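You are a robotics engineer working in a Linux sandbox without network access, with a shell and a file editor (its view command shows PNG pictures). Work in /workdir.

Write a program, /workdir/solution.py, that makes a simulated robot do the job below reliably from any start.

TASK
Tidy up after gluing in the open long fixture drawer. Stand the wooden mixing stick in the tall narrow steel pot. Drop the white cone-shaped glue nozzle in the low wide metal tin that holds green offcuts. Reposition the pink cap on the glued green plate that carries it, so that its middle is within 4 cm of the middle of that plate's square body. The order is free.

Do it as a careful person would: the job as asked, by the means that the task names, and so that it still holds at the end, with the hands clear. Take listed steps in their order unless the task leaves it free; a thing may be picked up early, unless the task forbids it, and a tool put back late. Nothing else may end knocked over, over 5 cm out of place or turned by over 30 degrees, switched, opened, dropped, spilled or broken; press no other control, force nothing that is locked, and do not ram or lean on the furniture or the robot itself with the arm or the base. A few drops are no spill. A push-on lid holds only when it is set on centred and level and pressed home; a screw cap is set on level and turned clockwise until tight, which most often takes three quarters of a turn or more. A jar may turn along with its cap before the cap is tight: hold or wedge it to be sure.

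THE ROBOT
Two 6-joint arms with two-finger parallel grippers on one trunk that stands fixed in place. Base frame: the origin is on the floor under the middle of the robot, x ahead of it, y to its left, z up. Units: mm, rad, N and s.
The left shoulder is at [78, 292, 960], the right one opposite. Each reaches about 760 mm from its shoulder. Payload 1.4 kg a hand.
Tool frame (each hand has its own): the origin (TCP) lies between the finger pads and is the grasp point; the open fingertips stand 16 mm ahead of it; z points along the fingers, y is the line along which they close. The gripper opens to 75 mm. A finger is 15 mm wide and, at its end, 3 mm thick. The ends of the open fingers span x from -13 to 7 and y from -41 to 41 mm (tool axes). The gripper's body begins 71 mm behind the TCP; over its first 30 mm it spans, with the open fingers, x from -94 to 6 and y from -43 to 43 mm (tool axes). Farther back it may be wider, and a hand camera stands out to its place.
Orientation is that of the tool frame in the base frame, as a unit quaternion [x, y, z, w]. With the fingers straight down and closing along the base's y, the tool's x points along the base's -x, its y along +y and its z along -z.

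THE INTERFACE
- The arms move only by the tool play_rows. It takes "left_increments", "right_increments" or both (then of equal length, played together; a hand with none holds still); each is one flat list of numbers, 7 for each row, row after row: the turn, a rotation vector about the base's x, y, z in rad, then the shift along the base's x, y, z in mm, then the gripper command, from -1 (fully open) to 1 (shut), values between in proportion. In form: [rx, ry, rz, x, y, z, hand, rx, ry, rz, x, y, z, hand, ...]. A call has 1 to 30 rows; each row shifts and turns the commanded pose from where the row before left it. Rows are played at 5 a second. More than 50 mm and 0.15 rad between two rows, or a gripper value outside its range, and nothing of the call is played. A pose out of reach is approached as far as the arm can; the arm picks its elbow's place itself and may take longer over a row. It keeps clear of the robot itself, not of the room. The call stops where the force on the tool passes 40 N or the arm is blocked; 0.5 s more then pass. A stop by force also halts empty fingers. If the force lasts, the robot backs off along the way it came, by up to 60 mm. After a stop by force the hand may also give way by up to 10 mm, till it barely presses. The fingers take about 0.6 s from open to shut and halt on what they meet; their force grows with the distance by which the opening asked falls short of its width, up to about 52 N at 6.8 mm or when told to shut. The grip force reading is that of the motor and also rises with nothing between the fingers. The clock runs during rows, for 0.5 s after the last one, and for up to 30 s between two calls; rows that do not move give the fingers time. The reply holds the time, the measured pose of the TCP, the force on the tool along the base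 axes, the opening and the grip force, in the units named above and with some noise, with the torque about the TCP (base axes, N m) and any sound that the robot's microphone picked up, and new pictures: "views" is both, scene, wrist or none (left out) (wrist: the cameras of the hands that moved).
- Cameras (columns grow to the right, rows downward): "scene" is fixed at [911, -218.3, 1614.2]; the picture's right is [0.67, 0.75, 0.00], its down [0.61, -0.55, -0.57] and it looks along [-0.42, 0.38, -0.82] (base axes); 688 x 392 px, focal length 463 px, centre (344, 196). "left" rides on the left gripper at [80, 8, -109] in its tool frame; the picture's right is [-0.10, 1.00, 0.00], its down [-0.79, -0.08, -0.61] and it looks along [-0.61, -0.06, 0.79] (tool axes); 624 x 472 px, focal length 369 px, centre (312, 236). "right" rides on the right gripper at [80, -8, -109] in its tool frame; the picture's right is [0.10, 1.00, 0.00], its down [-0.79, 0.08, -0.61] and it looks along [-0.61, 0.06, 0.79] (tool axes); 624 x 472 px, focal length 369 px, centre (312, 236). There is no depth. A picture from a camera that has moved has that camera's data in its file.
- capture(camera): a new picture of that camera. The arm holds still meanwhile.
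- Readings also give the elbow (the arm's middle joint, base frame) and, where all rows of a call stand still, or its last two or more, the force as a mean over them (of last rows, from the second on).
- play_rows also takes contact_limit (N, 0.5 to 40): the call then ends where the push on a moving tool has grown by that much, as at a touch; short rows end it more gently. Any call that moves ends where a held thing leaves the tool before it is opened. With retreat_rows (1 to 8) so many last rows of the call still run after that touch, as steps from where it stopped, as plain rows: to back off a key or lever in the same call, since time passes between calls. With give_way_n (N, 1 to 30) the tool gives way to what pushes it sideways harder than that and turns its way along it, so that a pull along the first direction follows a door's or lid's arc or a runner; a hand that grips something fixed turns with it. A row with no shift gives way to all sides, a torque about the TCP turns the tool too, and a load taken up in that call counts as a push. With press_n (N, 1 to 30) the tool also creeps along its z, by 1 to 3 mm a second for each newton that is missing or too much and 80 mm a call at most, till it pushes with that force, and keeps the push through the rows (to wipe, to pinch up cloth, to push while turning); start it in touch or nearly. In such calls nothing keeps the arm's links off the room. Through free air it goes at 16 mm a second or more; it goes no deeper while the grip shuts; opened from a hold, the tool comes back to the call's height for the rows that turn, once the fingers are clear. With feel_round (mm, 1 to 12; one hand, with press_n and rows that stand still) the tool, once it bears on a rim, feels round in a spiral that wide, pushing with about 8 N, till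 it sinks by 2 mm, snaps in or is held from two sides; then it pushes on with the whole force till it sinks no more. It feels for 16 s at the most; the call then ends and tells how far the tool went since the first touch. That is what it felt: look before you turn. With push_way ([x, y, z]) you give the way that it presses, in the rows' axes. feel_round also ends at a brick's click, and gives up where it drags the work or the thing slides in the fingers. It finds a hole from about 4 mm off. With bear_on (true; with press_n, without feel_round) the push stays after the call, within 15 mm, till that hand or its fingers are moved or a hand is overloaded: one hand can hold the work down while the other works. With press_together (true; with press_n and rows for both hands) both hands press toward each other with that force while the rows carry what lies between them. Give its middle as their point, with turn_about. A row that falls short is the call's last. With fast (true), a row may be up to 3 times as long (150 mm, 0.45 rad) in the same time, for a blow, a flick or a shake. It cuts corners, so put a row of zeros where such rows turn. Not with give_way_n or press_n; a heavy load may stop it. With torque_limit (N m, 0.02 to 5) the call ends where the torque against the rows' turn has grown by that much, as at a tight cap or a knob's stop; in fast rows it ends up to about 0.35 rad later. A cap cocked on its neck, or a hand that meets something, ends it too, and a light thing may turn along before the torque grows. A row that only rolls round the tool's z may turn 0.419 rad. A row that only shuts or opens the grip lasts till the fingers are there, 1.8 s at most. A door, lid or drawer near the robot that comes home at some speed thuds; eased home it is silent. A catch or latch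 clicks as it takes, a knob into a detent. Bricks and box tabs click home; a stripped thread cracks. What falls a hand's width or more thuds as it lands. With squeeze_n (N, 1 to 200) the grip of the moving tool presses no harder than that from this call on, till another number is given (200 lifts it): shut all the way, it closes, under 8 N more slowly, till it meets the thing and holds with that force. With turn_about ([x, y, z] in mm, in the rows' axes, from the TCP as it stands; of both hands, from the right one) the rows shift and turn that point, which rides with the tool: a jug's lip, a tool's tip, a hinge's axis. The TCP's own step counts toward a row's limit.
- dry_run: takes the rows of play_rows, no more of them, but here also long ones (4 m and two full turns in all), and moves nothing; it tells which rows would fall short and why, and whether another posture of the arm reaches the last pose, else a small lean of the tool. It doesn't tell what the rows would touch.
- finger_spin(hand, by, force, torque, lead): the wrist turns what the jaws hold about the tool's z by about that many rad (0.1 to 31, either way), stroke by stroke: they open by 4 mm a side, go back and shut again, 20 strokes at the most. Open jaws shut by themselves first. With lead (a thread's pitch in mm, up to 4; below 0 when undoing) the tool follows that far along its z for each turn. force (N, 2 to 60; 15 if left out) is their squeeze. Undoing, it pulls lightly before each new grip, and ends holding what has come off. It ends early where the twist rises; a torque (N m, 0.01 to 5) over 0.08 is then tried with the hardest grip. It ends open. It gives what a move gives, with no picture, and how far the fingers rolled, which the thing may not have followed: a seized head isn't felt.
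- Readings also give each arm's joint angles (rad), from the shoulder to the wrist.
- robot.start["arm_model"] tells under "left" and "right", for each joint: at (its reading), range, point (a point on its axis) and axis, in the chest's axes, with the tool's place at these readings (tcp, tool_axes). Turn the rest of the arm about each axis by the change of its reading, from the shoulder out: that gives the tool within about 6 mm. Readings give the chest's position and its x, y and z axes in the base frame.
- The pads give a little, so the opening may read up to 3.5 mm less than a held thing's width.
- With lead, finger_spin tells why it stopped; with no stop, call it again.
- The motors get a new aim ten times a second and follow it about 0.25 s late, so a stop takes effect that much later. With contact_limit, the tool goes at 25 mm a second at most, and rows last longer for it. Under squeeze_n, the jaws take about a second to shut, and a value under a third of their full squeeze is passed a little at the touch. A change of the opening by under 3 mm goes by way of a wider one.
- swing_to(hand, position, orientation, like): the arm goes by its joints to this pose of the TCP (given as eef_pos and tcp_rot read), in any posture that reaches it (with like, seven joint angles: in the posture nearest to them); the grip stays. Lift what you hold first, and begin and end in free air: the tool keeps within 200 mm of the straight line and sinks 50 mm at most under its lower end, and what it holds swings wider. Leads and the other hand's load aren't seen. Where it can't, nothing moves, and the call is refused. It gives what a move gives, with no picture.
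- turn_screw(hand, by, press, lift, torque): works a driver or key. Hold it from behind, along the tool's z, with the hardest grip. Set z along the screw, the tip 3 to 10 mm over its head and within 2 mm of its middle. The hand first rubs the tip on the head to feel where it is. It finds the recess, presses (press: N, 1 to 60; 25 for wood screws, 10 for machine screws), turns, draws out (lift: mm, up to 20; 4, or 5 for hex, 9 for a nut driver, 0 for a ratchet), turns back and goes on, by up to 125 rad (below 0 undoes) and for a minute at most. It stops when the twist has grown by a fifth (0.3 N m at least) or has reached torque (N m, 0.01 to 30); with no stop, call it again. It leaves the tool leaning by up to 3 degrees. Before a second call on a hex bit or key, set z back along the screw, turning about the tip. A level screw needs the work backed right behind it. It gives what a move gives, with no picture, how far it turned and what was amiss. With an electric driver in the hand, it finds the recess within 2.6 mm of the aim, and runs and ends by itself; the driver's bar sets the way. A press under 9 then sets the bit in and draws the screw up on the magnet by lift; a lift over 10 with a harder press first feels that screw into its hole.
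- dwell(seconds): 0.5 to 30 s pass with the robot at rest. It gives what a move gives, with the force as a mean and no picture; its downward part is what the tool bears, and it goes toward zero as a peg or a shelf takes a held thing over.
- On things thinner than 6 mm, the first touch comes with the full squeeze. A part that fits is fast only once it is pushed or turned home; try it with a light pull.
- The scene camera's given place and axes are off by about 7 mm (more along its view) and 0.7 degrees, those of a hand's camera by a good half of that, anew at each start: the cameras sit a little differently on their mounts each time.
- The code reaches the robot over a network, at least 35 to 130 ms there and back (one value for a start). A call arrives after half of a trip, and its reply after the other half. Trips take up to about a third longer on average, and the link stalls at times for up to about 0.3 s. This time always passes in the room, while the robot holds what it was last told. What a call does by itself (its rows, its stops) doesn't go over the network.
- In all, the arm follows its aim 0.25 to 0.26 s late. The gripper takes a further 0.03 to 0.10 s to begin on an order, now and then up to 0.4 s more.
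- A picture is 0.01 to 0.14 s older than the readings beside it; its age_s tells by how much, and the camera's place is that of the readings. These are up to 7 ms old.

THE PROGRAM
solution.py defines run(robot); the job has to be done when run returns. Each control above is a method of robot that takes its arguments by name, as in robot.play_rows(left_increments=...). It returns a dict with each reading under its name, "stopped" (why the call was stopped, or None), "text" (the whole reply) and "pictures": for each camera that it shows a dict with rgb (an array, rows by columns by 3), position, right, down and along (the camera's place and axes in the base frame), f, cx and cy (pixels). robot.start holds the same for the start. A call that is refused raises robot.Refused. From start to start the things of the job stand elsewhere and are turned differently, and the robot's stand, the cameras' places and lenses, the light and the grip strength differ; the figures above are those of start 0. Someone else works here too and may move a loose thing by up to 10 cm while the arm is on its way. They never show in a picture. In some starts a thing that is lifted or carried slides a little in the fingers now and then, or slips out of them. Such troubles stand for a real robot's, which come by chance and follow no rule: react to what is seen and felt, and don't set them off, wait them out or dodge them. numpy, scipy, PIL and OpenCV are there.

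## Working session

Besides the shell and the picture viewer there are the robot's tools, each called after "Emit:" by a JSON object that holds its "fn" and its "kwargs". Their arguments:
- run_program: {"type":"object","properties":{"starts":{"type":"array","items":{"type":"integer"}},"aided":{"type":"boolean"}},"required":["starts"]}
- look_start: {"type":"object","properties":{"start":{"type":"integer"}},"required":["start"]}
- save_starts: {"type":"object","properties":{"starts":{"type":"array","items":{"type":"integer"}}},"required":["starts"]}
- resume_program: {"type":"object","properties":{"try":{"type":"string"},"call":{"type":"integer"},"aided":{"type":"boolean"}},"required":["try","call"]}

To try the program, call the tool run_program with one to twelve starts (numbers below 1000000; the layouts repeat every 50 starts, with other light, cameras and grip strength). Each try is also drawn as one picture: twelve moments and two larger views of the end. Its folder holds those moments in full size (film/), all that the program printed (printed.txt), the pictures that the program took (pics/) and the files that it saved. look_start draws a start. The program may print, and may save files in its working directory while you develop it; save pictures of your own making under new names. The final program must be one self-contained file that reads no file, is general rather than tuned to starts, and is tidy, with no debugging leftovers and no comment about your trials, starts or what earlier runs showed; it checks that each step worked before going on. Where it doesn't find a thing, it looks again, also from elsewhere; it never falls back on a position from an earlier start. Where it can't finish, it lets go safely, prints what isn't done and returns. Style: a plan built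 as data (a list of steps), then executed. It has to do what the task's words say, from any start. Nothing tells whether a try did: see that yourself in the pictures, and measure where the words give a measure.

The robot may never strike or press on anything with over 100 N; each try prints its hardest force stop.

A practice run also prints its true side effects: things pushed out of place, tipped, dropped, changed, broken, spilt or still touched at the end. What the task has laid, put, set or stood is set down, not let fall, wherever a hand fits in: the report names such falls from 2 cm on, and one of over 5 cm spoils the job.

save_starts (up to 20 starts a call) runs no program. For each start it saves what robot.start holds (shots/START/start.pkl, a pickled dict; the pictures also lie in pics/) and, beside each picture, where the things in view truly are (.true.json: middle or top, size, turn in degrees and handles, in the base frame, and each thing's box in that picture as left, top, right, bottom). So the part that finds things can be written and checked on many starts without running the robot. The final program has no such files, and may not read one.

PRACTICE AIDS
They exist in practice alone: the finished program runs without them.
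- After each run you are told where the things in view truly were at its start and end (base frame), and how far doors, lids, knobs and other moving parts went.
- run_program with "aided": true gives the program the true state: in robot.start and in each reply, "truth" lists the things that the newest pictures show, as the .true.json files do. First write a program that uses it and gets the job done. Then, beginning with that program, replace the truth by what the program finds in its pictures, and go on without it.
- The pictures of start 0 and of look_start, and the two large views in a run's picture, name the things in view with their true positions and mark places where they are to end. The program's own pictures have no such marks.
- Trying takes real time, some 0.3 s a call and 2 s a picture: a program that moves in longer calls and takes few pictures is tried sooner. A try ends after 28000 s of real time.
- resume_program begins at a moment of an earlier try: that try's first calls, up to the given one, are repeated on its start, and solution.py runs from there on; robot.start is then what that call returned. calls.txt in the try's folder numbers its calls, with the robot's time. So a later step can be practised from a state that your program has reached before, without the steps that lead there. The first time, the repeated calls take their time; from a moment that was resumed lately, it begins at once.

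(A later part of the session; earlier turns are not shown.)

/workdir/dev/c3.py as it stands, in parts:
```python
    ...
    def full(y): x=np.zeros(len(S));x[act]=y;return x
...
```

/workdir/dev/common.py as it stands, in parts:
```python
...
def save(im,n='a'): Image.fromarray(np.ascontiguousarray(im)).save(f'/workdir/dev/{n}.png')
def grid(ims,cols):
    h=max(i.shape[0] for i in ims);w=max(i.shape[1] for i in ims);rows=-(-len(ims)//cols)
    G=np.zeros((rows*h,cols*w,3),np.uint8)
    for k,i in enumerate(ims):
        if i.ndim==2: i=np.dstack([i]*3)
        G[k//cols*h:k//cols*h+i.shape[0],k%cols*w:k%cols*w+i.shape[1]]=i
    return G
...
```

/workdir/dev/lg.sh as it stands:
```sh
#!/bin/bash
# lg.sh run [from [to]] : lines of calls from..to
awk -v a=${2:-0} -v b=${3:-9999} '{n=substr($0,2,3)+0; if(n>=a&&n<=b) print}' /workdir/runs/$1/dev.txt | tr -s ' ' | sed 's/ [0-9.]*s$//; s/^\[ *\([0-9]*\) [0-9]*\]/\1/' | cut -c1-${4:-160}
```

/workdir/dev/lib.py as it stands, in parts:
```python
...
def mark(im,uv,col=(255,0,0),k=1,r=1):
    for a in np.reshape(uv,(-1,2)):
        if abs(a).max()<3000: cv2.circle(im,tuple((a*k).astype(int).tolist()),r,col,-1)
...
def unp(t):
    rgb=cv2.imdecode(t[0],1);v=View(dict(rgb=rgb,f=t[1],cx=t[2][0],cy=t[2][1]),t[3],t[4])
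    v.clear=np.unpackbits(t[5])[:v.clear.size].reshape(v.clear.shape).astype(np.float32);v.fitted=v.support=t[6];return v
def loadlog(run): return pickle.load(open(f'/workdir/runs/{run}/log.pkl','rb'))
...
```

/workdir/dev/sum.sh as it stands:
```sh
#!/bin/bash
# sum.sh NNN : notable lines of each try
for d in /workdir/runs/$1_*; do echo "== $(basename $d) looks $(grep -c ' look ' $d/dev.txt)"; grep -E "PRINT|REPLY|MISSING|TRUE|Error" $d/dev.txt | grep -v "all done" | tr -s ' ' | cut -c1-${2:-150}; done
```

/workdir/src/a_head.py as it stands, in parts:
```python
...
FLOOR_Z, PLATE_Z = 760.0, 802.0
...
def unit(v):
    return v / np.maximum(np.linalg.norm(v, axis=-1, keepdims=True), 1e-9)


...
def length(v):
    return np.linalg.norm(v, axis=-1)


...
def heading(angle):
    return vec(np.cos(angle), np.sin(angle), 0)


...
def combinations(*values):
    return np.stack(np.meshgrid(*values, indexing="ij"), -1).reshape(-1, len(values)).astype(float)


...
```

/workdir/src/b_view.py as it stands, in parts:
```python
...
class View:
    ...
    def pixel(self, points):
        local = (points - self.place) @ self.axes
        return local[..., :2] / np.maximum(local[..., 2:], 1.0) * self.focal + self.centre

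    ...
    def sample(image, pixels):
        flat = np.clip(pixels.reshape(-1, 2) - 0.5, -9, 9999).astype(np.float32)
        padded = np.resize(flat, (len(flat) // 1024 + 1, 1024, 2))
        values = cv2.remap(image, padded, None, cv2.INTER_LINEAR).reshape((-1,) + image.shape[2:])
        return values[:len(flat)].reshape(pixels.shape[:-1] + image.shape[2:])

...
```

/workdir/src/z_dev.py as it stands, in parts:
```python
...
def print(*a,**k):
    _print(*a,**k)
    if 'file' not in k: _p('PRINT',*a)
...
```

Emit:
{"fn": "run_program", "kwargs": {"starts": [200,202,206,209,211,214,216,218,220,224,228,233], "aided": true}}

```text
start 200: the program ran to its end; ended at 268 s after 95 calls; force stops 0; side effects: none; picture: runs/034_start200/film.png
truly, at the start (base frame, mm): mixing stick middle [517.0, -15.0, 808.0], turned -45.0 degrees; stick pot middle [418.0, 25.0, 797.0], turned 156.0 degrees; glue nozzle middle [480.0, 125.0, 767.0], turned -45.0 degrees; scrap tin middle [623.0, 279.0, 785.0], turned -121.0 degrees; pink cap middle [653.0, 97.0, 815.0], turned -45.0 degrees; glued right-hand green plate middle [619.0, -23.0, 805.0], turned -45.0 degrees; sprue offcut middle [614.0, 264.0, 779.0], turned -121.0 degrees; sprue offcut middle [614.0, 295.0, 779.0], turned -121.0 degrees; sprue offcut middle [641.0, 279.0, 779.0], turned -121.0 degrees
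truly, at the end (base frame, mm): mixing stick middle [435.0, 26.0, 831.0], turned 93.0 degrees; stick pot middle [418.0, 25.0, 797.0], turned 156.0 degrees; glue nozzle middle [625.0, 279.0, 790.0], turned 11.0 degrees; scrap tin middle [623.0, 279.0, 785.0], turned -121.0 degrees; pink cap middle [650.0, 7.0, 815.0], turned -68.0 degrees; glued right-hand green plate middle [619.0, -23.0, 805.0], turned -45.0 degrees; sprue offcut middle [614.0, 264.0, 779.0], turned -121.0 degrees; sprue offcut middle [614.0, 295.0, 779.0], turned -121.0 degrees; sprue offcut middle [641.0, 279.0, 779.0], turned -121.0 degrees; long fixture drawer middle [662.0, 209.0, 752.0], slid to 420.0 (shut 0.0, open 420.0); glued left-hand green plate middle [913.0, 272.0, 805.0], turned -45.0 degrees; short fixture drawer middle [520.0, -533.0, 750.0], slid to 0.0 (shut 0.0, open 420.0)
truly, parts that move: short fixture drawer slides from 0 (shut) to 420 (open) mm: 0 at the start, 0 to 0 on the way, 0 at the end; long fixture drawer slides from 0 (shut) to 420 (open) mm: 420 at the start, 420 to 420 on the way, 420 at the end
all done

start 202: the program ran to its end; ended at 231 s after 84 calls; force stops 0; side effects: none; picture: runs/034_start202/film.png
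truly, at the start (base frame, mm): mixing stick middle [482.0, 20.0, 808.0], turned -45.0 degrees; stick pot middle [391.0, 74.0, 797.0], turned -58.0 degrees; glue nozzle middle [445.0, 160.0, 767.0], turned -45.0 degrees; scrap tin middle [586.0, 286.0, 785.0], turned -120.0 degrees; pink cap middle [618.0, 132.0, 815.0], turned -45.0 degrees; glued right-hand green plate middle [583.0, 13.0, 805.0], turned -45.0 degrees; short fixture drawer middle [485.0, -498.0, 750.0], slid to 0.0 (shut 0.0, open 420.0); glued left-hand green plate middle [594.0, -571.0, 805.0], turned -45.0 degrees; sprue offcut middle [577.0, 271.0, 779.0], turned -120.0 degrees; sprue offcut middle [577.0, 302.0, 779.0], turned -120.0 degrees; sprue offcut middle [604.0, 286.0, 779.0], turned -120.0 degrees; long fixture drawer middle [627.0, 244.0, 752.0], slid to 420.0 (shut 0.0, open 420.0)
truly, at the end (base frame, mm): mixing stick middle [382.0, 59.0, 831.0], turned -30.0 degrees; stick pot middle [391.0, 74.0, 797.0], turned -58.0 degrees; glue nozzle middle [586.0, 286.0, 789.0], turned -94.0 degrees; scrap tin middle [586.0, 286.0, 785.0], turned -120.0 degrees; pink cap middle [618.0, 37.0, 815.0], turned -27.0 degrees; glued right-hand green plate middle [584.0, 13.0, 805.0], turned -45.0 degrees; sprue offcut middle [577.0, 271.0, 779.0], turned -120.0 degrees; sprue offcut middle [577.0, 302.0, 779.0], turned -120.0 degrees; sprue offcut middle [607.0, 287.0, 780.0], turned -120.0 degrees; long fixture drawer middle [627.0, 244.0, 752.0], slid to 420.0 (shut 0.0, open 420.0); short fixture drawer middle [485.0, -498.0, 750.0], slid to 0.0 (shut 0.0, open 420.0); glued left-hand green plate middle [594.0, -571.0, 805.0], turned -45.0 degrees; glued left-hand green plate middle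 [878.0, 307.0, 805.0], turned -45.0 degrees
truly, parts that move: short fixture drawer slides from 0 (shut) to 420 (open) mm: 0 at the start, 0 to 0 on the way, 0 at the end; long fixture drawer slides from 0 (shut) to 420 (open) mm: 420 at the start, 420 to 420 on the way, 420 at the end
all done

start 206: the program ran to its end; ended at 272 s after 99 calls; force stops 0; side effects: none; picture: runs/034_start206/film.png
truly, at the start (base frame, mm): mixing stick middle [517.0, 56.0, 808.0], turned -45.0 degrees; stick pot middle [375.0, 78.0, 797.0], turned -117.0 degrees; glue nozzle middle [480.0, 196.0, 767.0], turned -45.0 degrees; scrap tin middle [632.0, 358.0, 785.0], turned 37.0 degrees; pink cap middle [653.0, 167.0, 815.0], turned -45.0 degrees; glued right-hand green plate middle [619.0, 48.0, 805.0], turned -45.0 degrees; short fixture drawer middle [520.0, -462.0, 750.0], slid to 0.0 (shut 0.0, open 420.0); glued left-hand green plate middle [629.0, -535.0, 805.0], turned -45.0 degrees; sprue offcut middle [616.0, 365.0, 779.0], turned 37.0 degrees; rubber stamp middle [194.0, -569.0, 799.0], turned -40.0 degrees; sprue offcut middle [635.0, 340.0, 779.0], turned 37.0 degrees; sprue offcut middle [646.0, 369.0, 779.0], turned 37.0 degrees
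truly, at the end (base frame, mm): mixing stick middle [378.0, 62.0, 831.0], turned 7.0 degrees; stick pot middle [376.0, 78.0, 797.0], turned -117.0 degrees; glue nozzle middle [630.0, 359.0, 789.0], turned -47.0 degrees; scrap tin middle [632.0, 358.0, 785.0], turned 37.0 degrees; pink cap middle [647.0, 74.0, 815.0], turned -40.0 degrees; glued right-hand green plate middle [620.0, 48.0, 805.0], turned -45.0 degrees; long fixture drawer middle [662.0, 279.0, 752.0], slid to 419.9 (shut 0.0, open 420.0); sprue offcut middle [635.0, 340.0, 779.0], turned 37.0 degrees; short fixture drawer middle [520.0, -462.0, 750.0], slid to 0.0 (shut 0.0, open 420.0); sprue offcut middle [616.0, 365.0, 779.0], turned 37.0 degrees; sprue offcut middle [648.0, 369.0, 779.0], turned 37.0 degrees; glued left-hand green plate middle [629.0, -535.0, 805.0], turned -45.0 degrees; glued left-hand green plate middle [913.0, 342.0, 805.0], turned -45.0 degrees; rubber stamp middle [194.0, -569.0, 799.0], turned -40.0 degrees
truly, parts that move: short fixture drawer slides from 0 (shut) to 420 (open) mm: 0 at the start, 0 to 0 on the way, 0 at the end; long fixture drawer slides from 0 (shut) to 420 (open) mm: 420 at the start, 419.9 to 420 on the way, 419.9 at the end
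all done

start 209: the program ran to its end; ended at 254 s after 98 calls; force stops 0; side effects: none; picture: runs/034_start209/film.png
truly, at the start (base frame, mm): mixing stick middle [552.0, -50.0, 808.0], turned -45.0 degrees; stick pot middle [404.0, -13.0, 797.0], turned 79.0 degrees; glue nozzle middle [516.0, 89.0, 767.0], turned -45.0 degrees; scrap tin middle [699.0, 269.0, 785.0], turned -165.0 degrees; pink cap middle [688.0, 61.0, 815.0], turned -45.0 degrees; glued right-hand green plate middle [654.0, -58.0, 805.0], turned -45.0 degrees; short fixture drawer middle [556.0, -568.0, 750.0], slid to 0.0 (shut 0.0, open 420.0); rubber stamp middle [230.0, -675.0, 799.0], turned -40.0 degrees
truly, at the end (base frame, mm): mixing stick middle [419.0, -4.0, 831.0], turned 33.0 degrees; stick pot middle [404.0, -13.0, 797.0], turned 79.0 degrees; glue nozzle middle [698.0, 268.0, 789.0], turned -60.0 degrees; scrap tin middle [699.0, 269.0, 785.0], turned -165.0 degrees; pink cap middle [685.0, -33.0, 815.0], turned -43.0 degrees; glued right-hand green plate middle [654.0, -58.0, 805.0], turned -45.0 degrees; long fixture drawer middle [697.0, 173.0, 752.0], slid to 420.0 (shut 0.0, open 420.0); sprue offcut middle [681.0, 264.0, 779.0], turned -165.0 degrees; sprue offcut middle [711.0, 256.0, 779.0], turned -165.0 degrees; sprue offcut middle [702.0, 288.0, 780.0], turned -165.0 degrees; glued left-hand green plate middle [948.0, 236.0, 805.0], turned -45.0 degrees; short fixture drawer middle [556.0, -568.0, 750.0], slid to 0.0 (shut 0.0, open 420.0); rubber stamp middle [230.0, -675.0, 799.0], turned -40.0 degrees
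truly, parts that move: short fixture drawer slides from 0 (shut) to 420 (open) mm: 0 at the start, 0 to 0 on the way, 0 at the end; long fixture drawer slides from 0 (shut) to 420 (open) mm: 420 at the start, 420 to 420 on the way, 420 at the end
all done

start 211: the program ran to its end; ended at 271 s after 110 calls; force stops 0; side effects: none; picture: runs/034_start211/film.png
truly, at the start (base frame, mm): mixing stick middle [482.0, 20.0, 808.0], turned -45.0 degrees; stick pot middle [343.0, 71.0, 797.0], turned 104.0 degrees; glue nozzle middle [445.0, 160.0, 767.0], turned -45.0 degrees; scrap tin middle [634.0, 362.0, 785.0], turned 37.0 degrees; pink cap middle [618.0, 132.0, 815.0], turned -45.0 degrees; glued right-hand green plate middle [583.0, 13.0, 805.0], turned -45.0 degrees; short fixture drawer middle [485.0, -498.0, 750.0], slid to 0.0 (shut 0.0, open 420.0); glued left-hand green plate middle [594.0, -571.0, 805.0], turned -45.0 degrees; long fixture drawer middle [627.0, 244.0, 752.0], slid to 420.0 (shut 0.0, open 420.0); sprue offcut middle [617.0, 369.0, 779.0], turned 37.0 degrees; sprue offcut middle [636.0, 344.0, 779.0], turned 37.0 degrees; sprue offcut middle [648.0, 373.0, 779.0], turned 37.0 degrees
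truly, at the end (base frame, mm): mixing stick middle [359.0, 77.0, 831.0], turned 103.0 degrees; stick pot middle [343.0, 71.0, 797.0], turned 104.0 degrees; glue nozzle middle [630.0, 365.0, 789.0], turned -102.0 degrees; scrap tin middle [634.0, 362.0, 785.0], turned 37.0 degrees; pink cap middle [614.0, 38.0, 815.0], turned -28.0 degrees; glued right-hand green plate middle [584.0, 13.0, 805.0], turned -45.0 degrees; long fixture drawer middle [627.0, 244.0, 752.0], slid to 419.9 (shut 0.0, open 420.0); sprue offcut middle [636.0, 344.0, 779.0], turned 37.0 degrees; sprue offcut middle [617.0, 369.0, 779.0], turned 37.0 degrees; short fixture drawer middle [485.0, -498.0, 750.0], slid to 0.0 (shut 0.0, open 420.0); glued left-hand green plate middle [594.0, -571.0, 805.0], turned -45.0 degrees; glued left-hand green plate middle [878.0, 307.0, 805.0], turned -45.0 degrees
truly, parts that move: short fixture drawer slides from 0 (shut) to 420 (open) mm: 0 at the start, 0 to 0 on the way, 0 at the end; long fixture drawer slides from 0 (shut) to 420 (open) mm: 420 at the start, 419.9 to 420 on the way, 419.9 at the end
all done

start 214: the program ran to its end; ended at 482 s after 175 calls; force stops 0; side effects: long drawer was changed; picture: runs/034_start214/film.png
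truly, at the start (base frame, mm): mixing stick middle [517.0, -15.0, 808.0], turned -45.0 degrees; stick pot middle [397.0, 45.0, 797.0], turned -25.0 degrees; glue nozzle middle [480.0, 125.0, 767.0], turned -45.0 degrees; scrap tin middle [668.0, 330.0, 785.0], turned -109.0 degrees; pink cap middle [653.0, 97.0, 815.0], turned -45.0 degrees; glued right-hand green plate middle [619.0, -23.0, 805.0], turned -45.0 degrees; short fixture drawer middle [520.0, -533.0, 750.0], slid to 0.0 (shut 0.0, open 420.0); glued left-hand green plate middle [629.0, -606.0, 805.0], turned -45.0 degrees
truly, at the end (base frame, mm): mixing stick middle [399.0, 19.0, 831.0], turned -48.0 degrees; stick pot middle [412.0, 31.0, 797.0], turned -25.0 degrees; glue nozzle middle [681.0, 318.0, 790.0], turned -97.0 degrees; scrap tin middle [682.0, 315.0, 785.0], turned -109.0 degrees; pink cap middle [732.0, 8.0, 815.0], turned -35.0 degrees; glued right-hand green plate middle [634.0, -37.0, 805.0], turned -45.0 degrees; long fixture drawer middle [677.0, 194.0, 752.0], slid to 399.5 (shut 0.0, open 420.0); short fixture drawer middle [520.0, -533.0, 750.0], slid to 0.0 (shut 0.0, open 420.0); glued left-hand green plate middle [927.0, 257.0, 805.0], turned -45.0 degrees; glued left-hand green plate middle [629.0, -606.0, 805.0], turned -45.0 degrees
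truly, parts that move: short fixture drawer slides from 0 (shut) to 420 (open) mm: 0 at the start, 0 to 0 on the way, 0 at the end; long fixture drawer slides from 0 (shut) to 420 (open) mm: 420 at the start, 399.5 to 420 on the way, 399.5 at the end
set the pink cap on the plate's middle: the pink cap is not in the hand
set the pink cap on the plate's middle: there is no room to take the pink cap and put it down
set the pink cap on the plate's middle: there is no room to take the pink cap and put it down
set the pink cap on the plate's middle: there is no room to take the pink cap and put it down
set the pink cap on the plate's middle: there is no room to take the pink cap and put it down
set the pink cap on the plate's middle: there is no room to take the pink cap and put it down
set the pink cap on the plate's middle: there is no room to take the pink cap and put it down
set the pink cap on the plate's middle: there is no room to take the pink cap and put it down
not done: set the pink cap on the plate's middle

start 216: the program ran to its end; ended at 257 s after 98 calls; force stops 0; side effects: none; picture: runs/034_start216/film.png
truly, at the start (base frame, mm): mixing stick middle [517.0, -15.0, 808.0], turned -45.0 degrees; stick pot middle [385.0, 44.0, 797.0], turned 115.0 degrees; glue nozzle middle [480.0, 125.0, 767.0], turned -45.0 degrees; scrap tin middle [646.0, 269.0, 785.0], turned 164.0 degrees; pink cap middle [653.0, 97.0, 815.0], turned -45.0 degrees; glued right-hand green plate middle [619.0, -23.0, 805.0], turned -45.0 degrees; short fixture drawer middle [520.0, -533.0, 750.0], slid to 0.0 (shut 0.0, open 420.0); sprue offcut middle [629.0, 274.0, 779.0], turned 164.0 degrees; sprue offcut middle [651.0, 251.0, 779.0], turned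 164.0 degrees; sprue offcut middle [659.0, 281.0, 779.0], turned 164.0 degrees; long fixture drawer middle [662.0, 209.0, 752.0], slid to 420.0 (shut 0.0, open 420.0)
truly, at the end (base frame, mm): mixing stick middle [375.0, 30.0, 831.0], turned -39.0 degrees; stick pot middle [385.0, 44.0, 797.0], turned 115.0 degrees; glue nozzle middle [641.0, 273.0, 790.0], turned -94.0 degrees; scrap tin middle [646.0, 269.0, 785.0], turned 164.0 degrees; pink cap middle [649.0, 5.0, 815.0], turned -39.0 degrees; glued right-hand green plate middle [620.0, -23.0, 805.0], turned -45.0 degrees; long fixture drawer middle [662.0, 209.0, 752.0], slid to 420.0 (shut 0.0, open 420.0); sprue offcut middle [660.0, 281.0, 779.0], turned 164.0 degrees; short fixture drawer middle [520.0, -533.0, 750.0], slid to 0.0 (shut 0.0, open 420.0); glued left-hand green plate middle [913.0, 271.0, 805.0], turned -45.0 degrees
truly, parts that move: short fixture drawer slides from 0 (shut) to 420 (open) mm: 0 at the start, 0 to 0 on the way, 0 at the end; long fixture drawer slides from 0 (shut) to 420 (open) mm: 420 at the start, 420 to 420 on the way, 420 at the end
all done

start 218: the program ran to its end; ended at 253 s after 95 calls; force stops 0; side effects: none; picture: runs/034_start218/film.png
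truly, at the start (base frame, mm): mixing stick middle [552.0, -50.0, 808.0], turned -45.0 degrees; stick pot middle [380.0, -14.0, 797.0], turned 129.0 degrees; glue nozzle middle [516.0, 89.0, 767.0], turned -45.0 degrees; scrap tin middle [677.0, 228.0, 785.0], turned -141.0 degrees; pink cap middle [688.0, 61.0, 815.0], turned -45.0 degrees; glued right-hand green plate middle [654.0, -58.0, 805.0], turned -45.0 degrees
truly, at the end (base frame, mm): mixing stick middle [428.0, 11.0, 837.0], turned 114.0 degrees; stick pot middle [431.0, 30.0, 797.0], turned 127.0 degrees; glue nozzle middle [677.0, 231.0, 789.0], turned -120.0 degrees; scrap tin middle [677.0, 228.0, 785.0], turned -140.0 degrees; pink cap middle [676.0, -19.0, 815.0], turned -37.0 degrees; glued right-hand green plate middle [655.0, -58.0, 805.0], turned -45.0 degrees; sprue offcut middle [664.0, 216.0, 779.0], turned -140.0 degrees; sprue offcut middle [694.0, 222.0, 779.0], turned -140.0 degrees; sprue offcut middle [674.0, 245.0, 779.0], turned -140.0 degrees; long fixture drawer middle [697.0, 173.0, 752.0], slid to 420.0 (shut 0.0, open 420.0); glued left-hand green plate middle [948.0, 236.0, 805.0], turned -45.0 degrees
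truly, parts that move: long fixture drawer slides from 0 (shut) to 420 (open) mm: 420 at the start, 420 to 420 on the way, 420 at the end
all done

start 220: the program ran to its end; ended at 251 s after 101 calls; force stops 0; side effects: none; picture: runs/034_start220/film.png
truly, at the start (base frame, mm): mixing stick middle [517.0, -15.0, 808.0], turned -45.0 degrees; stick pot middle [378.0, 2.0, 797.0], turned 45.0 degrees; glue nozzle middle [480.0, 125.0, 767.0], turned -45.0 degrees; scrap tin middle [576.0, 212.0, 785.0], turned -94.0 degrees; pink cap middle [653.0, 97.0, 815.0], turned -45.0 degrees; glued right-hand green plate middle [619.0, -23.0, 805.0], turned -45.0 degrees; rubber stamp middle [194.0, -640.0, 799.0], turned -40.0 degrees; short fixture drawer middle [520.0, -533.0, 750.0], slid to 0.0 (shut 0.0, open 420.0); sprue offcut middle [560.0, 222.0, 779.0], turned -94.0 degrees; sprue offcut middle [574.0, 194.0, 779.0], turned -94.0 degrees; ink pad middle [261.0, -736.0, 768.0], turned -45.0 degrees; sprue offcut middle [592.0, 220.0, 779.0], turned -94.0 degrees; glued left-hand green plate middle [629.0, -606.0, 805.0], turned -45.0 degrees
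truly, at the end (base frame, mm): mixing stick middle [375.0, -15.0, 831.0], turned -10.0 degrees; stick pot middle [378.0, 2.0, 797.0], turned 45.0 degrees; glue nozzle middle [574.0, 214.0, 789.0], turned -67.0 degrees; scrap tin middle [575.0, 212.0, 785.0], turned -94.0 degrees; pink cap middle [648.0, 6.0, 815.0], turned -61.0 degrees; glued right-hand green plate middle [620.0, -23.0, 805.0], turned -45.0 degrees; sprue offcut middle [574.0, 194.0, 779.0], turned -94.0 degrees; sprue offcut middle [560.0, 222.0, 779.0], turned -94.0 degrees; sprue offcut middle [594.0, 220.0, 780.0], turned -94.0 degrees; long fixture drawer middle [662.0, 209.0, 752.0], slid to 419.9 (shut 0.0, open 420.0); rubber stamp middle [194.0, -640.0, 799.0], turned -40.0 degrees; short fixture drawer middle [520.0, -533.0, 750.0], slid to 0.0 (shut 0.0, open 420.0); glued left-hand green plate middle [913.0, 271.0, 805.0], turned -45.0 degrees; ink pad middle [261.0, -736.0, 768.0], turned -45.0 degrees; glued left-hand green plate middle [629.0, -606.0, 805.0], turned -45.0 degrees
truly, parts that move: short fixture drawer slides from 0 (shut) to 420 (open) mm: 0 at the start, 0 to 0 on the way, 0 at the end; long fixture drawer slides from 0 (shut) to 420 (open) mm: 420 at the start, 419.9 to 420 on the way, 419.9 at the end
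all done

start 224: the program ran to its end; ended at 276 s after 93 calls; force stops 0; side effects: none; picture: runs/034_start224/film.png
truly, at the start (base frame, mm): mixing stick middle [552.0, 20.0, 808.0], turned -45.0 degrees; stick pot middle [408.0, 77.0, 797.0], turned 135.0 degrees; glue nozzle middle [516.0, 160.0, 767.0], turned -45.0 degrees; scrap tin middle [660.0, 284.0, 785.0], turned -154.0 degrees; pink cap middle [688.0, 132.0, 815.0], turned -45.0 degrees; glued right-hand green plate middle [654.0, 13.0, 805.0], turned -45.0 degrees; rubber stamp middle [230.0, -605.0, 799.0], turned -40.0 degrees; short fixture drawer middle [556.0, -498.0, 750.0], slid to 0.0 (shut 0.0, open 420.0); ink pad middle [297.0, -700.0, 768.0], turned -45.0 degrees; sprue offcut middle [644.0, 276.0, 779.0], turned -154.0 degrees; glued left-hand green plate middle [665.0, -571.0, 805.0], turned -45.0 degrees
truly, at the end (base frame, mm): mixing stick middle [411.0, 77.0, 839.0], turned 38.0 degrees; stick pot middle [408.0, 77.0, 797.0], turned 135.0 degrees; glue nozzle middle [662.0, 282.0, 789.0], turned -35.0 degrees; scrap tin middle [660.0, 284.0, 785.0], turned -154.0 degrees; pink cap middle [688.0, 41.0, 815.0], turned -76.0 degrees; glued right-hand green plate middle [655.0, 13.0, 805.0], turned -45.0 degrees; sprue offcut middle [644.0, 276.0, 779.0], turned -154.0 degrees; sprue offcut middle [675.0, 274.0, 779.0], turned -154.0 degrees; long fixture drawer middle [697.0, 244.0, 752.0], slid to 420.0 (shut 0.0, open 420.0); sprue offcut middle [660.0, 301.0, 779.0], turned -158.0 degrees; rubber stamp middle [230.0, -605.0, 799.0], turned -40.0 degrees; short fixture drawer middle [556.0, -498.0, 750.0], slid to 0.0 (shut 0.0, open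 420.0); glued left-hand green plate middle [948.0, 307.0, 805.0], turned -45.0 degrees; ink pad middle [297.0, -700.0, 768.0], turned -45.0 degrees; glued left-hand green plate middle [665.0, -571.0, 805.0], turned -45.0 degrees
truly, parts that move: short fixture drawer slides from 0 (shut) to 420 (open) mm: 0 at the start, 0 to 0 on the way, 0 at the end; long fixture drawer slides from 0 (shut) to 420 (open) mm: 420 at the start, 420 to 420 on the way, 420 at the end
all done

start 228: the program ran to its end; ended at 262 s after 105 calls; force stops 0; side effects: none; picture: runs/034_start228/film.png
truly, at the start (base frame, mm): mixing stick middle [482.0, 20.0, 808.0], turned -45.0 degrees; stick pot middle [371.0, 48.0, 797.0], turned -58.0 degrees; glue nozzle middle [445.0, 160.0, 767.0], turned -45.0 degrees; scrap tin middle [595.0, 308.0, 785.0], turned -103.0 degrees; pink cap middle [618.0, 132.0, 815.0], turned -45.0 degrees; glued right-hand green plate middle [583.0, 13.0, 805.0], turned -45.0 degrees; sprue offcut middle [581.0, 320.0, 779.0], turned -103.0 degrees; sprue offcut middle [591.0, 290.0, 779.0], turned -103.0 degrees; sprue offcut middle [612.0, 313.0, 779.0], turned -103.0 degrees; long fixture drawer middle [627.0, 244.0, 752.0], slid to 420.0 (shut 0.0, open 420.0)
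truly, at the end (base frame, mm): mixing stick middle [368.0, 31.0, 831.0], turned -7.0 degrees; stick pot middle [371.0, 48.0, 797.0], turned -58.0 degrees; glue nozzle middle [594.0, 309.0, 789.0], turned -85.0 degrees; scrap tin middle [595.0, 307.0, 785.0], turned -102.0 degrees; pink cap middle [621.0, 41.0, 815.0], turned -83.0 degrees; glued right-hand green plate middle [584.0, 13.0, 805.0], turned -45.0 degrees; sprue offcut middle [591.0, 290.0, 779.0], turned -102.0 degrees; long fixture drawer middle [627.0, 244.0, 752.0], slid to 419.9 (shut 0.0, open 420.0); sprue offcut middle [615.0, 314.0, 780.0], turned -102.0 degrees; glued left-hand green plate middle [878.0, 307.0, 805.0], turned -45.0 degrees; short fixture drawer middle [485.0, -498.0, 750.0], slid to 0.0 (shut 0.0, open 420.0)
truly, parts that move: long fixture drawer slides from 0 (shut) to 420 (open) mm: 420 at the start, 419.9 to 420 on the way, 419.9 at the end; short fixture drawer slides from 0 (shut) to 420 (open) mm: 0 at the start, 0 to 0 on the way, 0 at the end
all done

start 233: the program ran to its end; ended at 236 s after 89 calls; force stops 0; side effects: none; picture: runs/034_start233/film.png
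truly, at the start (base frame, mm): mixing stick middle [517.0, -15.0, 808.0], turned -45.0 degrees; stick pot middle [387.0, 65.0, 797.0], turned 162.0 degrees; glue nozzle middle [480.0, 125.0, 767.0], turned -45.0 degrees; scrap tin middle [582.0, 236.0, 785.0], turned 71.0 degrees; pink cap middle [653.0, 97.0, 815.0], turned -45.0 degrees; glued right-hand green plate middle [619.0, -22.0, 805.0], turned -45.0 degrees; sprue offcut middle [564.0, 232.0, 779.0], turned 71.0 degrees; sprue offcut middle [588.0, 253.0, 779.0], turned 71.0 degrees; sprue offcut middle [594.0, 222.0, 779.0], turned 71.0 degrees
truly, at the end (base frame, mm): mixing stick middle [400.0, 77.0, 831.0], turned 46.0 degrees; stick pot middle [388.0, 65.0, 797.0], turned 162.0 degrees; glue nozzle middle [585.0, 233.0, 789.0], turned -24.0 degrees; scrap tin middle [582.0, 236.0, 785.0], turned 71.0 degrees; pink cap middle [652.0, 4.0, 815.0], turned -48.0 degrees; glued right-hand green plate middle [620.0, -23.0, 805.0], turned -45.0 degrees; sprue offcut middle [564.0, 232.0, 779.0], turned 71.0 degrees; sprue offcut middle [594.0, 222.0, 779.0], turned 71.0 degrees; sprue offcut middle [588.0, 253.0, 779.0], turned 71.0 degrees; long fixture drawer middle [662.0, 209.0, 752.0], slid to 419.9 (shut 0.0, open 420.0); glued left-hand green plate middle [913.0, 272.0, 805.0], turned -45.0 degrees; rubber stamp middle [195.0, -640.0, 799.0], turned -40.0 degrees; short fixture drawer middle [520.0, -533.0, 750.0], slid to 0.0 (shut 0.0, open 420.0)
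truly, parts that move: short fixture drawer slides from 0 (shut) to 420 (open) mm: 0 at the start, 0 to 0 on the way, 0 at the end; long fixture drawer slides from 0 (shut) to 420 (open) mm: 420 at the start, 419.9 to 420 on the way, 419.9 at the end
all done
```

```bash
cd /workdir && dev/sum.sh 034 130 | cut -c1-130 | uniq | head -50; dev/lg.sh 034_start214 36 72 150 | grep -vE "search_(nearby|over) (steel|scrap|mixing)"
```

```text
== 034_start200 looks 18
[ 77 221] TRUE moved mixing stick [ -77.3 -105.1 808. ] -> [ -76.6 -104.4 811. ] [-0. -1. -0.]
== 034_start202 looks 16
== 034_start206 looks 19
[ 67 197] TRUE moved pink cap [ 2.4 3.2 815. ] -> [ 1.7 -0.3 815. ] [0. 0. 1.]
== 034_start209 looks 18
[ 92 236] TRUE moved mixing stick [-202.2 -166. 837. ] -> [-204.4 -166.7 831. ] [ 0.5 -0.1 0.9]
== 034_start211 looks 18
== 034_start214 looks 49
[ 6 22] TRUE moved pink cap [-60.3 70.2 815. ] -> [ 11.8 54.7 815. ] [0. 0. 1.]
[ 27 99] MISSING ['glue nozzle']
[ 65 217] TRUE moved mixing stick [ -77.3 -105.1 808. ] -> [ -59.6 -104.4 808. ] [-0. -1. 0.]
[ 65 217] TRUE moved stick pot [-204.6 -147.6 797. ] -> [-188.3 -146.9 797. ] [0. 0. 1.]
[ 65 217] TRUE moved glue nozzle [-218. 246.3 790. ] -> [-201. 246.3 790. ] [-0.7 -0.5 -0.6]
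[ 65 217] TRUE moved scrap tin [-214.5 245.6 785. ] -> [-198.2 244.9 785. ] [0. 0. 1.]
[ 65 217] TRUE moved pink cap [ 11.8 54.7 815. ] -> [ 29.5 55.4 815. ] [0. 0. 1.]
[ 68 224] TRUE moved pink cap [ 31.6 54.7 815. ] -> [ 58.5 63.1 815. ] [0. 0. 1.]
[ 68 224] PRINT set the pink cap on the plate's middle: the pink cap is not in the hand
[ 78 244] PRINT set the pink cap on the plate's middle: there is no room to take the pink cap and put it down
[ 85 261] PRINT set the pink cap on the plate's middle: there is no room to take the pink cap and put it down
[ 92 277] PRINT set the pink cap on the plate's middle: there is no room to take the pink cap and put it down
[ 98 290] MISSING ['scrap tin', 'mixing stick']
[122 358] TRUE moved mixing stick [ -57.5 -105.1 808. ] -> [ -66. -105.1 809. ] [-0. -1. 0.]
[146 417] PRINT set the pink cap on the plate's middle: there is no room to take the pink cap and put it down
[153 433] PRINT set the pink cap on the plate's middle: there is no room to take the pink cap and put it down
[161 449] PRINT set the pink cap on the plate's middle: there is no room to take the pink cap and put it down
[169 467] PRINT set the pink cap on the plate's middle: there is no room to take the pink cap and put it down
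[175 482] PRINT not done: set the pink cap on the plate's middle
== 034_start216 looks 18
[ 7 22] TRUE moved pink cap [-60.3 70.2 815. ] -> [ 12.5 66.7 815. ] [0. 0. 1.]
[ 79 214] TRUE moved mixing stick [ -77.3 -105.1 808. ] -> [ -73.8 -104.4 810. ] [-0. -1. -0.]
== 034_start218 looks 16
[ 12 64] TRUE moved stick pot [-224.9 -201.3 797. ] -> [-219.9 -134.1 797. ] [0. 0. 1.]
[ 78 207] TRUE moved mixing stick [ -77.8 -105.1 808. ] -> [ -74.3 -104.4 810. ] [-0. -1. -0.]
[ 89 237] TRUE moved mixing stick [-205.1 -143.3 837. ] -> [-208.6 -149.7 837. ] [0.1 0.3 1. ]
== 034_start220 looks 18
[ 7 20] TRUE moved pink cap [-60.3 70.2 815. ] -> [-40.5 15.1 815. ] [0. 0. 1.]
[ 83 209] TRUE moved mixing stick [ -77.3 -105.1 808. ] -> [ -72.3 -104.4 809. ] [-0. -1. -0.]
== 034_start224 looks 19
== 034_start228 looks 18
== 034_start233 looks 16
[ 45 137] TRUE moved pink cap [-60.3 70.2 815. ] -> [-58.2 73.8 815. ] [0. 0. 1.]
[ 82 213] TRUE moved mixing stick [-226.5 -129.9 839. ] -> [-225.1 -122.8 831. ] [0.5 0. 0.9]
36 look 12 sup 91 fits 13 [-271 -67 953]
36 search_over glue nozzle 5 0.38 err [ 0.1 1.7 -0.2] 3deg
36 grasp [-203.8 2.2 780. ] z [-0.01, 0.17, -0.98] y [-1.0, -0.04, -0.0] hold [34.7 0. 7.3] gap 16 room 60
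38 look 13 sup 29 fits 14 [-203 -4 842]
38 search_nearby pink cap 2 0.29 err [1.1 0.5 0. ] 0deg
38 search_nearby glue nozzle 2 0.37 err [-0.3 2.2 -0.2] 3deg
38 grasp [-204.8 2.7 780. ] z [-0.01, 0.17, -0.98] y [-1.0, -0.06, 0.0] hold [34.7 0. 7.3] gap 16 room 61
43 miss [-0.1 0.2 -0.1 0.1 0.1 0. ] [-0.6 0.4 -1.2]
44 grip 0 -> 20.3
46 put [-208.2 253.8 833.6] z [0.31, 0.74, -0.6] axis [-0.32, -0.56, -0.77] gap 23 room 68
48 look 14 sup 81 fits 15 [-208 255 896]
48 search_nearby pink cap 2 0.29 err [1. 0.6 0. ] 0deg
48 put [-208.2 253.8 833.6] z [0.31, 0.74, -0.6] axis [-0.32, -0.56, -0.77] gap 23 room 67
52 miss [-0. 0.1 -0.2 0.4 0.2 0.1] [-0.6 0.1 -0.3]
55 grip 0 -> 0.0
58 look 15 sup 125 fits 16 [-216 225 895]
58 search_nearby pink cap 2 0.29 err [1.1 0.5 0. ] 0deg
58 is_in_vessel glue nozzle 2 0.36 err [2.5 3.2 4.6] 61deg
58 grasp [ 4.6 53.4 821.1] z [0.86, 0.11, -0.5] y [-0.13, 0.99, 0.0] hold [ 0.9 0. 10.6] gap 11 room 31
60 look 16 sup 65 fits 17 [-44 51 867]
60 grasp [ 4.1 53.3 821.1] z [0.86, 0.11, -0.5] y [-0.13, 0.99, 0.0] hold [ 0.9 0. 10.6] gap 12 room 36
64 miss [-0. 0.2 -0.2 0.4 -0.2 -0.1] [-0.2 -0.7 -1.4]
65 TRUE moved mixing stick [ -77.3 -105.1 808. ] -> [ -59.6 -104.4 808. ] [-0. -1. 0.]
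65 TRUE moved stick pot [-204.6 -147.6 797. ] -> [-188.3 -146.9 797. ] [0. 0. 1.]
65 TRUE moved glue nozzle [-218. 246.3 790. ] -> [-201. 246.3 790. ] [-0.7 -0.5 -0.6]
65 TRUE moved scrap tin [-214.5 245.6 785. ] -> [-198.2 244.9 785. ] [0. 0. 1.]
65 TRUE moved pink cap [ 11.8 54.7 815. ] -> [ 29.5 55.4 815. ] [0. 0. 1.]
68 TRUE moved pink cap [ 31.6 54.7 815. ] -> [ 58.5 63.1 815. ] [0. 0. 1.]
68 grip 0 -> 0.0
68 PRINT set the pink cap on the plate's middle: the pink cap is not in the hand
```

```bash
cd /workdir/dev && python - <<'P'
from lib import *
c=[]
for run in ['034_start214','034_start216','030_start73','034_start202','034_start220','034_start200']:
    L=loadlog(run)
    for j,e in enumerate(L):
        t=e['views'][0];P=np.array([0,8,806.]);loc=(P-t[3])@t[4];u=loc[:2]/loc[2]*t[1]+t[2]
        if loc[2]>0 and 60<u[0]<560 and 30<u[1]<300 and length(e['truth']['pink cap'][0][:2]-[0,8])>50 and t[6]>40:
            c.append((length(P-t[3]),run,j,unit(t[3]-P)[2],e))
c.sort(key=lambda x:x[0]);ims=[]
for d,run,j,el,e in c[:8]:
    v=unp(e['views'][0]);u=v.pixel(np.array([0,8,806.])).astype(int);print(run,j,round(d),round(el,2))
    im=np.pad(v.rgb,((50,50),(50,50),(0,0)))[u[1]:u[1]+100,u[0]:u[0]+100];im=cv2.resize(im,None,fx=4,fy=4,interpolation=cv2.INTER_CUBIC)
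    for r,z,col in((8,802,(255,0,0)),(4,812,(0,0,255))):
        P=np.array([0,8,z])+r*heading(np.linspace(0,6.28,13));mark(im,v.pixel(P)-u+50,col,4,1)
    ims.append(im)
save(grid(ims,4))
P
```

```text
034_start216 11 186 0.23
034_start200 11 215 0.34
034_start214 45 215 0.85
034_start202 2 224 0.91
034_start214 39 228 0.84
034_start214 24 228 0.79
034_start214 37 230 0.88
034_start214 41 237 0.95
```

View /workdir/dev/a.png

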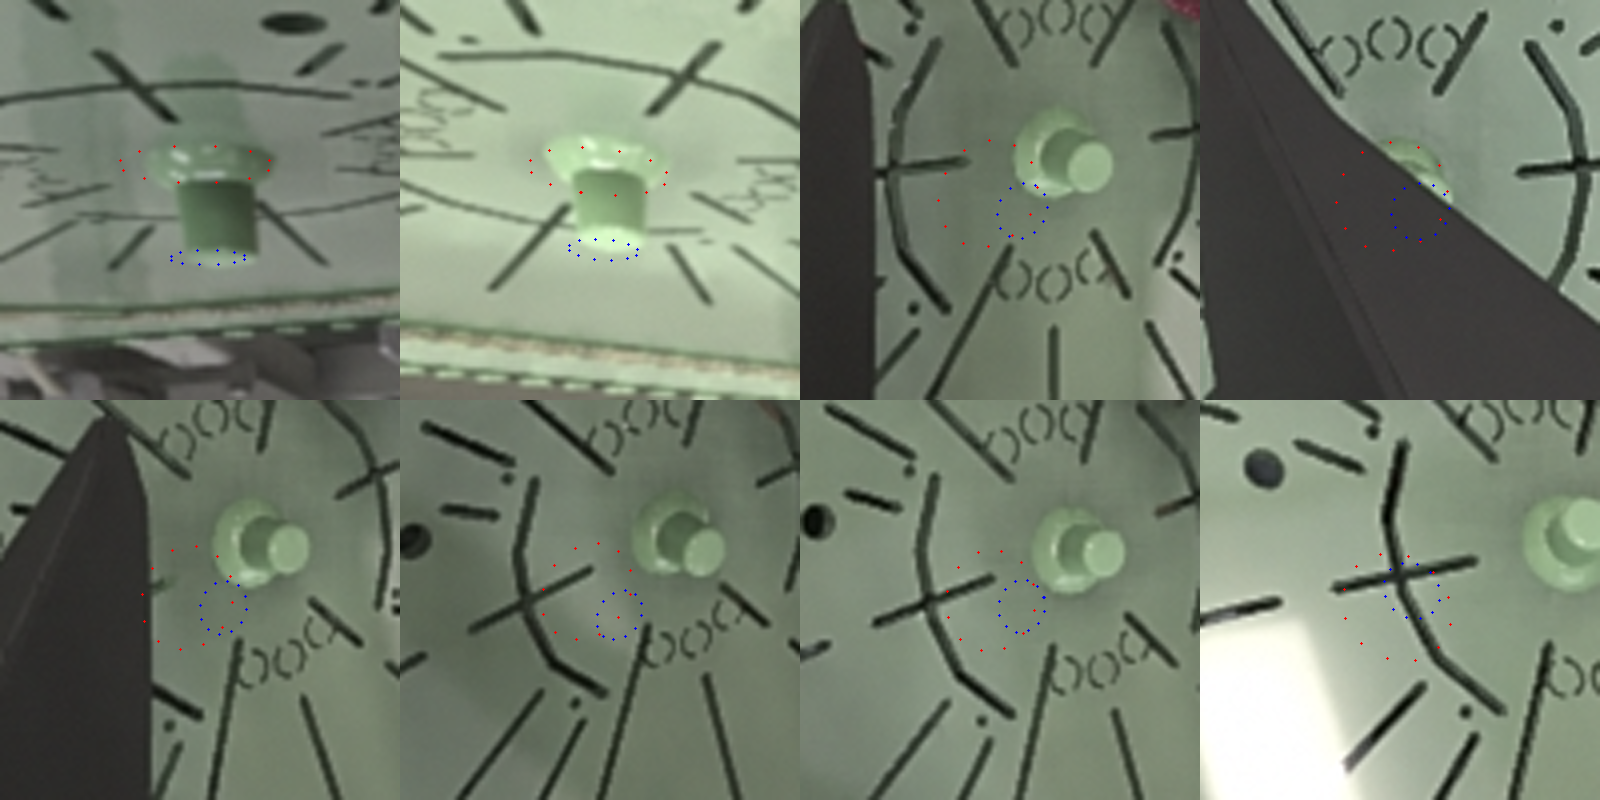

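```bash
cd /workdir/dev && python - <<'P'
from lib import *
import os
# rectify top views onto the plate plane and take the median
acc=[];g=combinations(np.arange(-130,130,.5),np.arange(-215,135,.5));P=np.c_[g,np.full(len(g),PLATE_Z)]
for d in sorted(glob.glob('/workdir/runs/034_*')+glob.glob('/workdir/runs/027_*')):
    run=os.path.basename(d)
    if '214' in run: continue
    for j,e in enumerate(loadlog(run)):
        t=e['views'][0]
        if j<2 or t[6]<90 or unit(t[3]-[0,0,802])[2]<.6 or length(e['truth']['pink cap'][0][:2])<60: continue
        v=unp(t);u=v.pixel(P);im=v.sample(v.colour,u);ok=v.sample(v.clear,u)>.99
        if ok.mean()<.3: continue
        im[~ok]=np.nan;acc.append((im/np.nanmedian(im[:,1])*170).astype(np.float16))
print(len(acc));m=np.nanmedian(np.array(acc[:60]),0).astype(np.float32).reshape(520,700,3)
m=np.nan_to_num(m).clip(0,255).astype(np.uint8)[::-1,::-1].copy();m=cv2.resize(m,None,fx=2,fy=2,interpolation=cv2.INTER_CUBIC)
f=lambda x,y:(int((135-y)*4),int((130-x)*4))
cv2.circle(m,f(0,8),28,(255,0,0),1);cv2.circle(m,f(0,0),2,(0,0,255),-1)
save(m)
P
```

```text
14<stdin>:14: RuntimeWarning: All-NaN slice encountered
```

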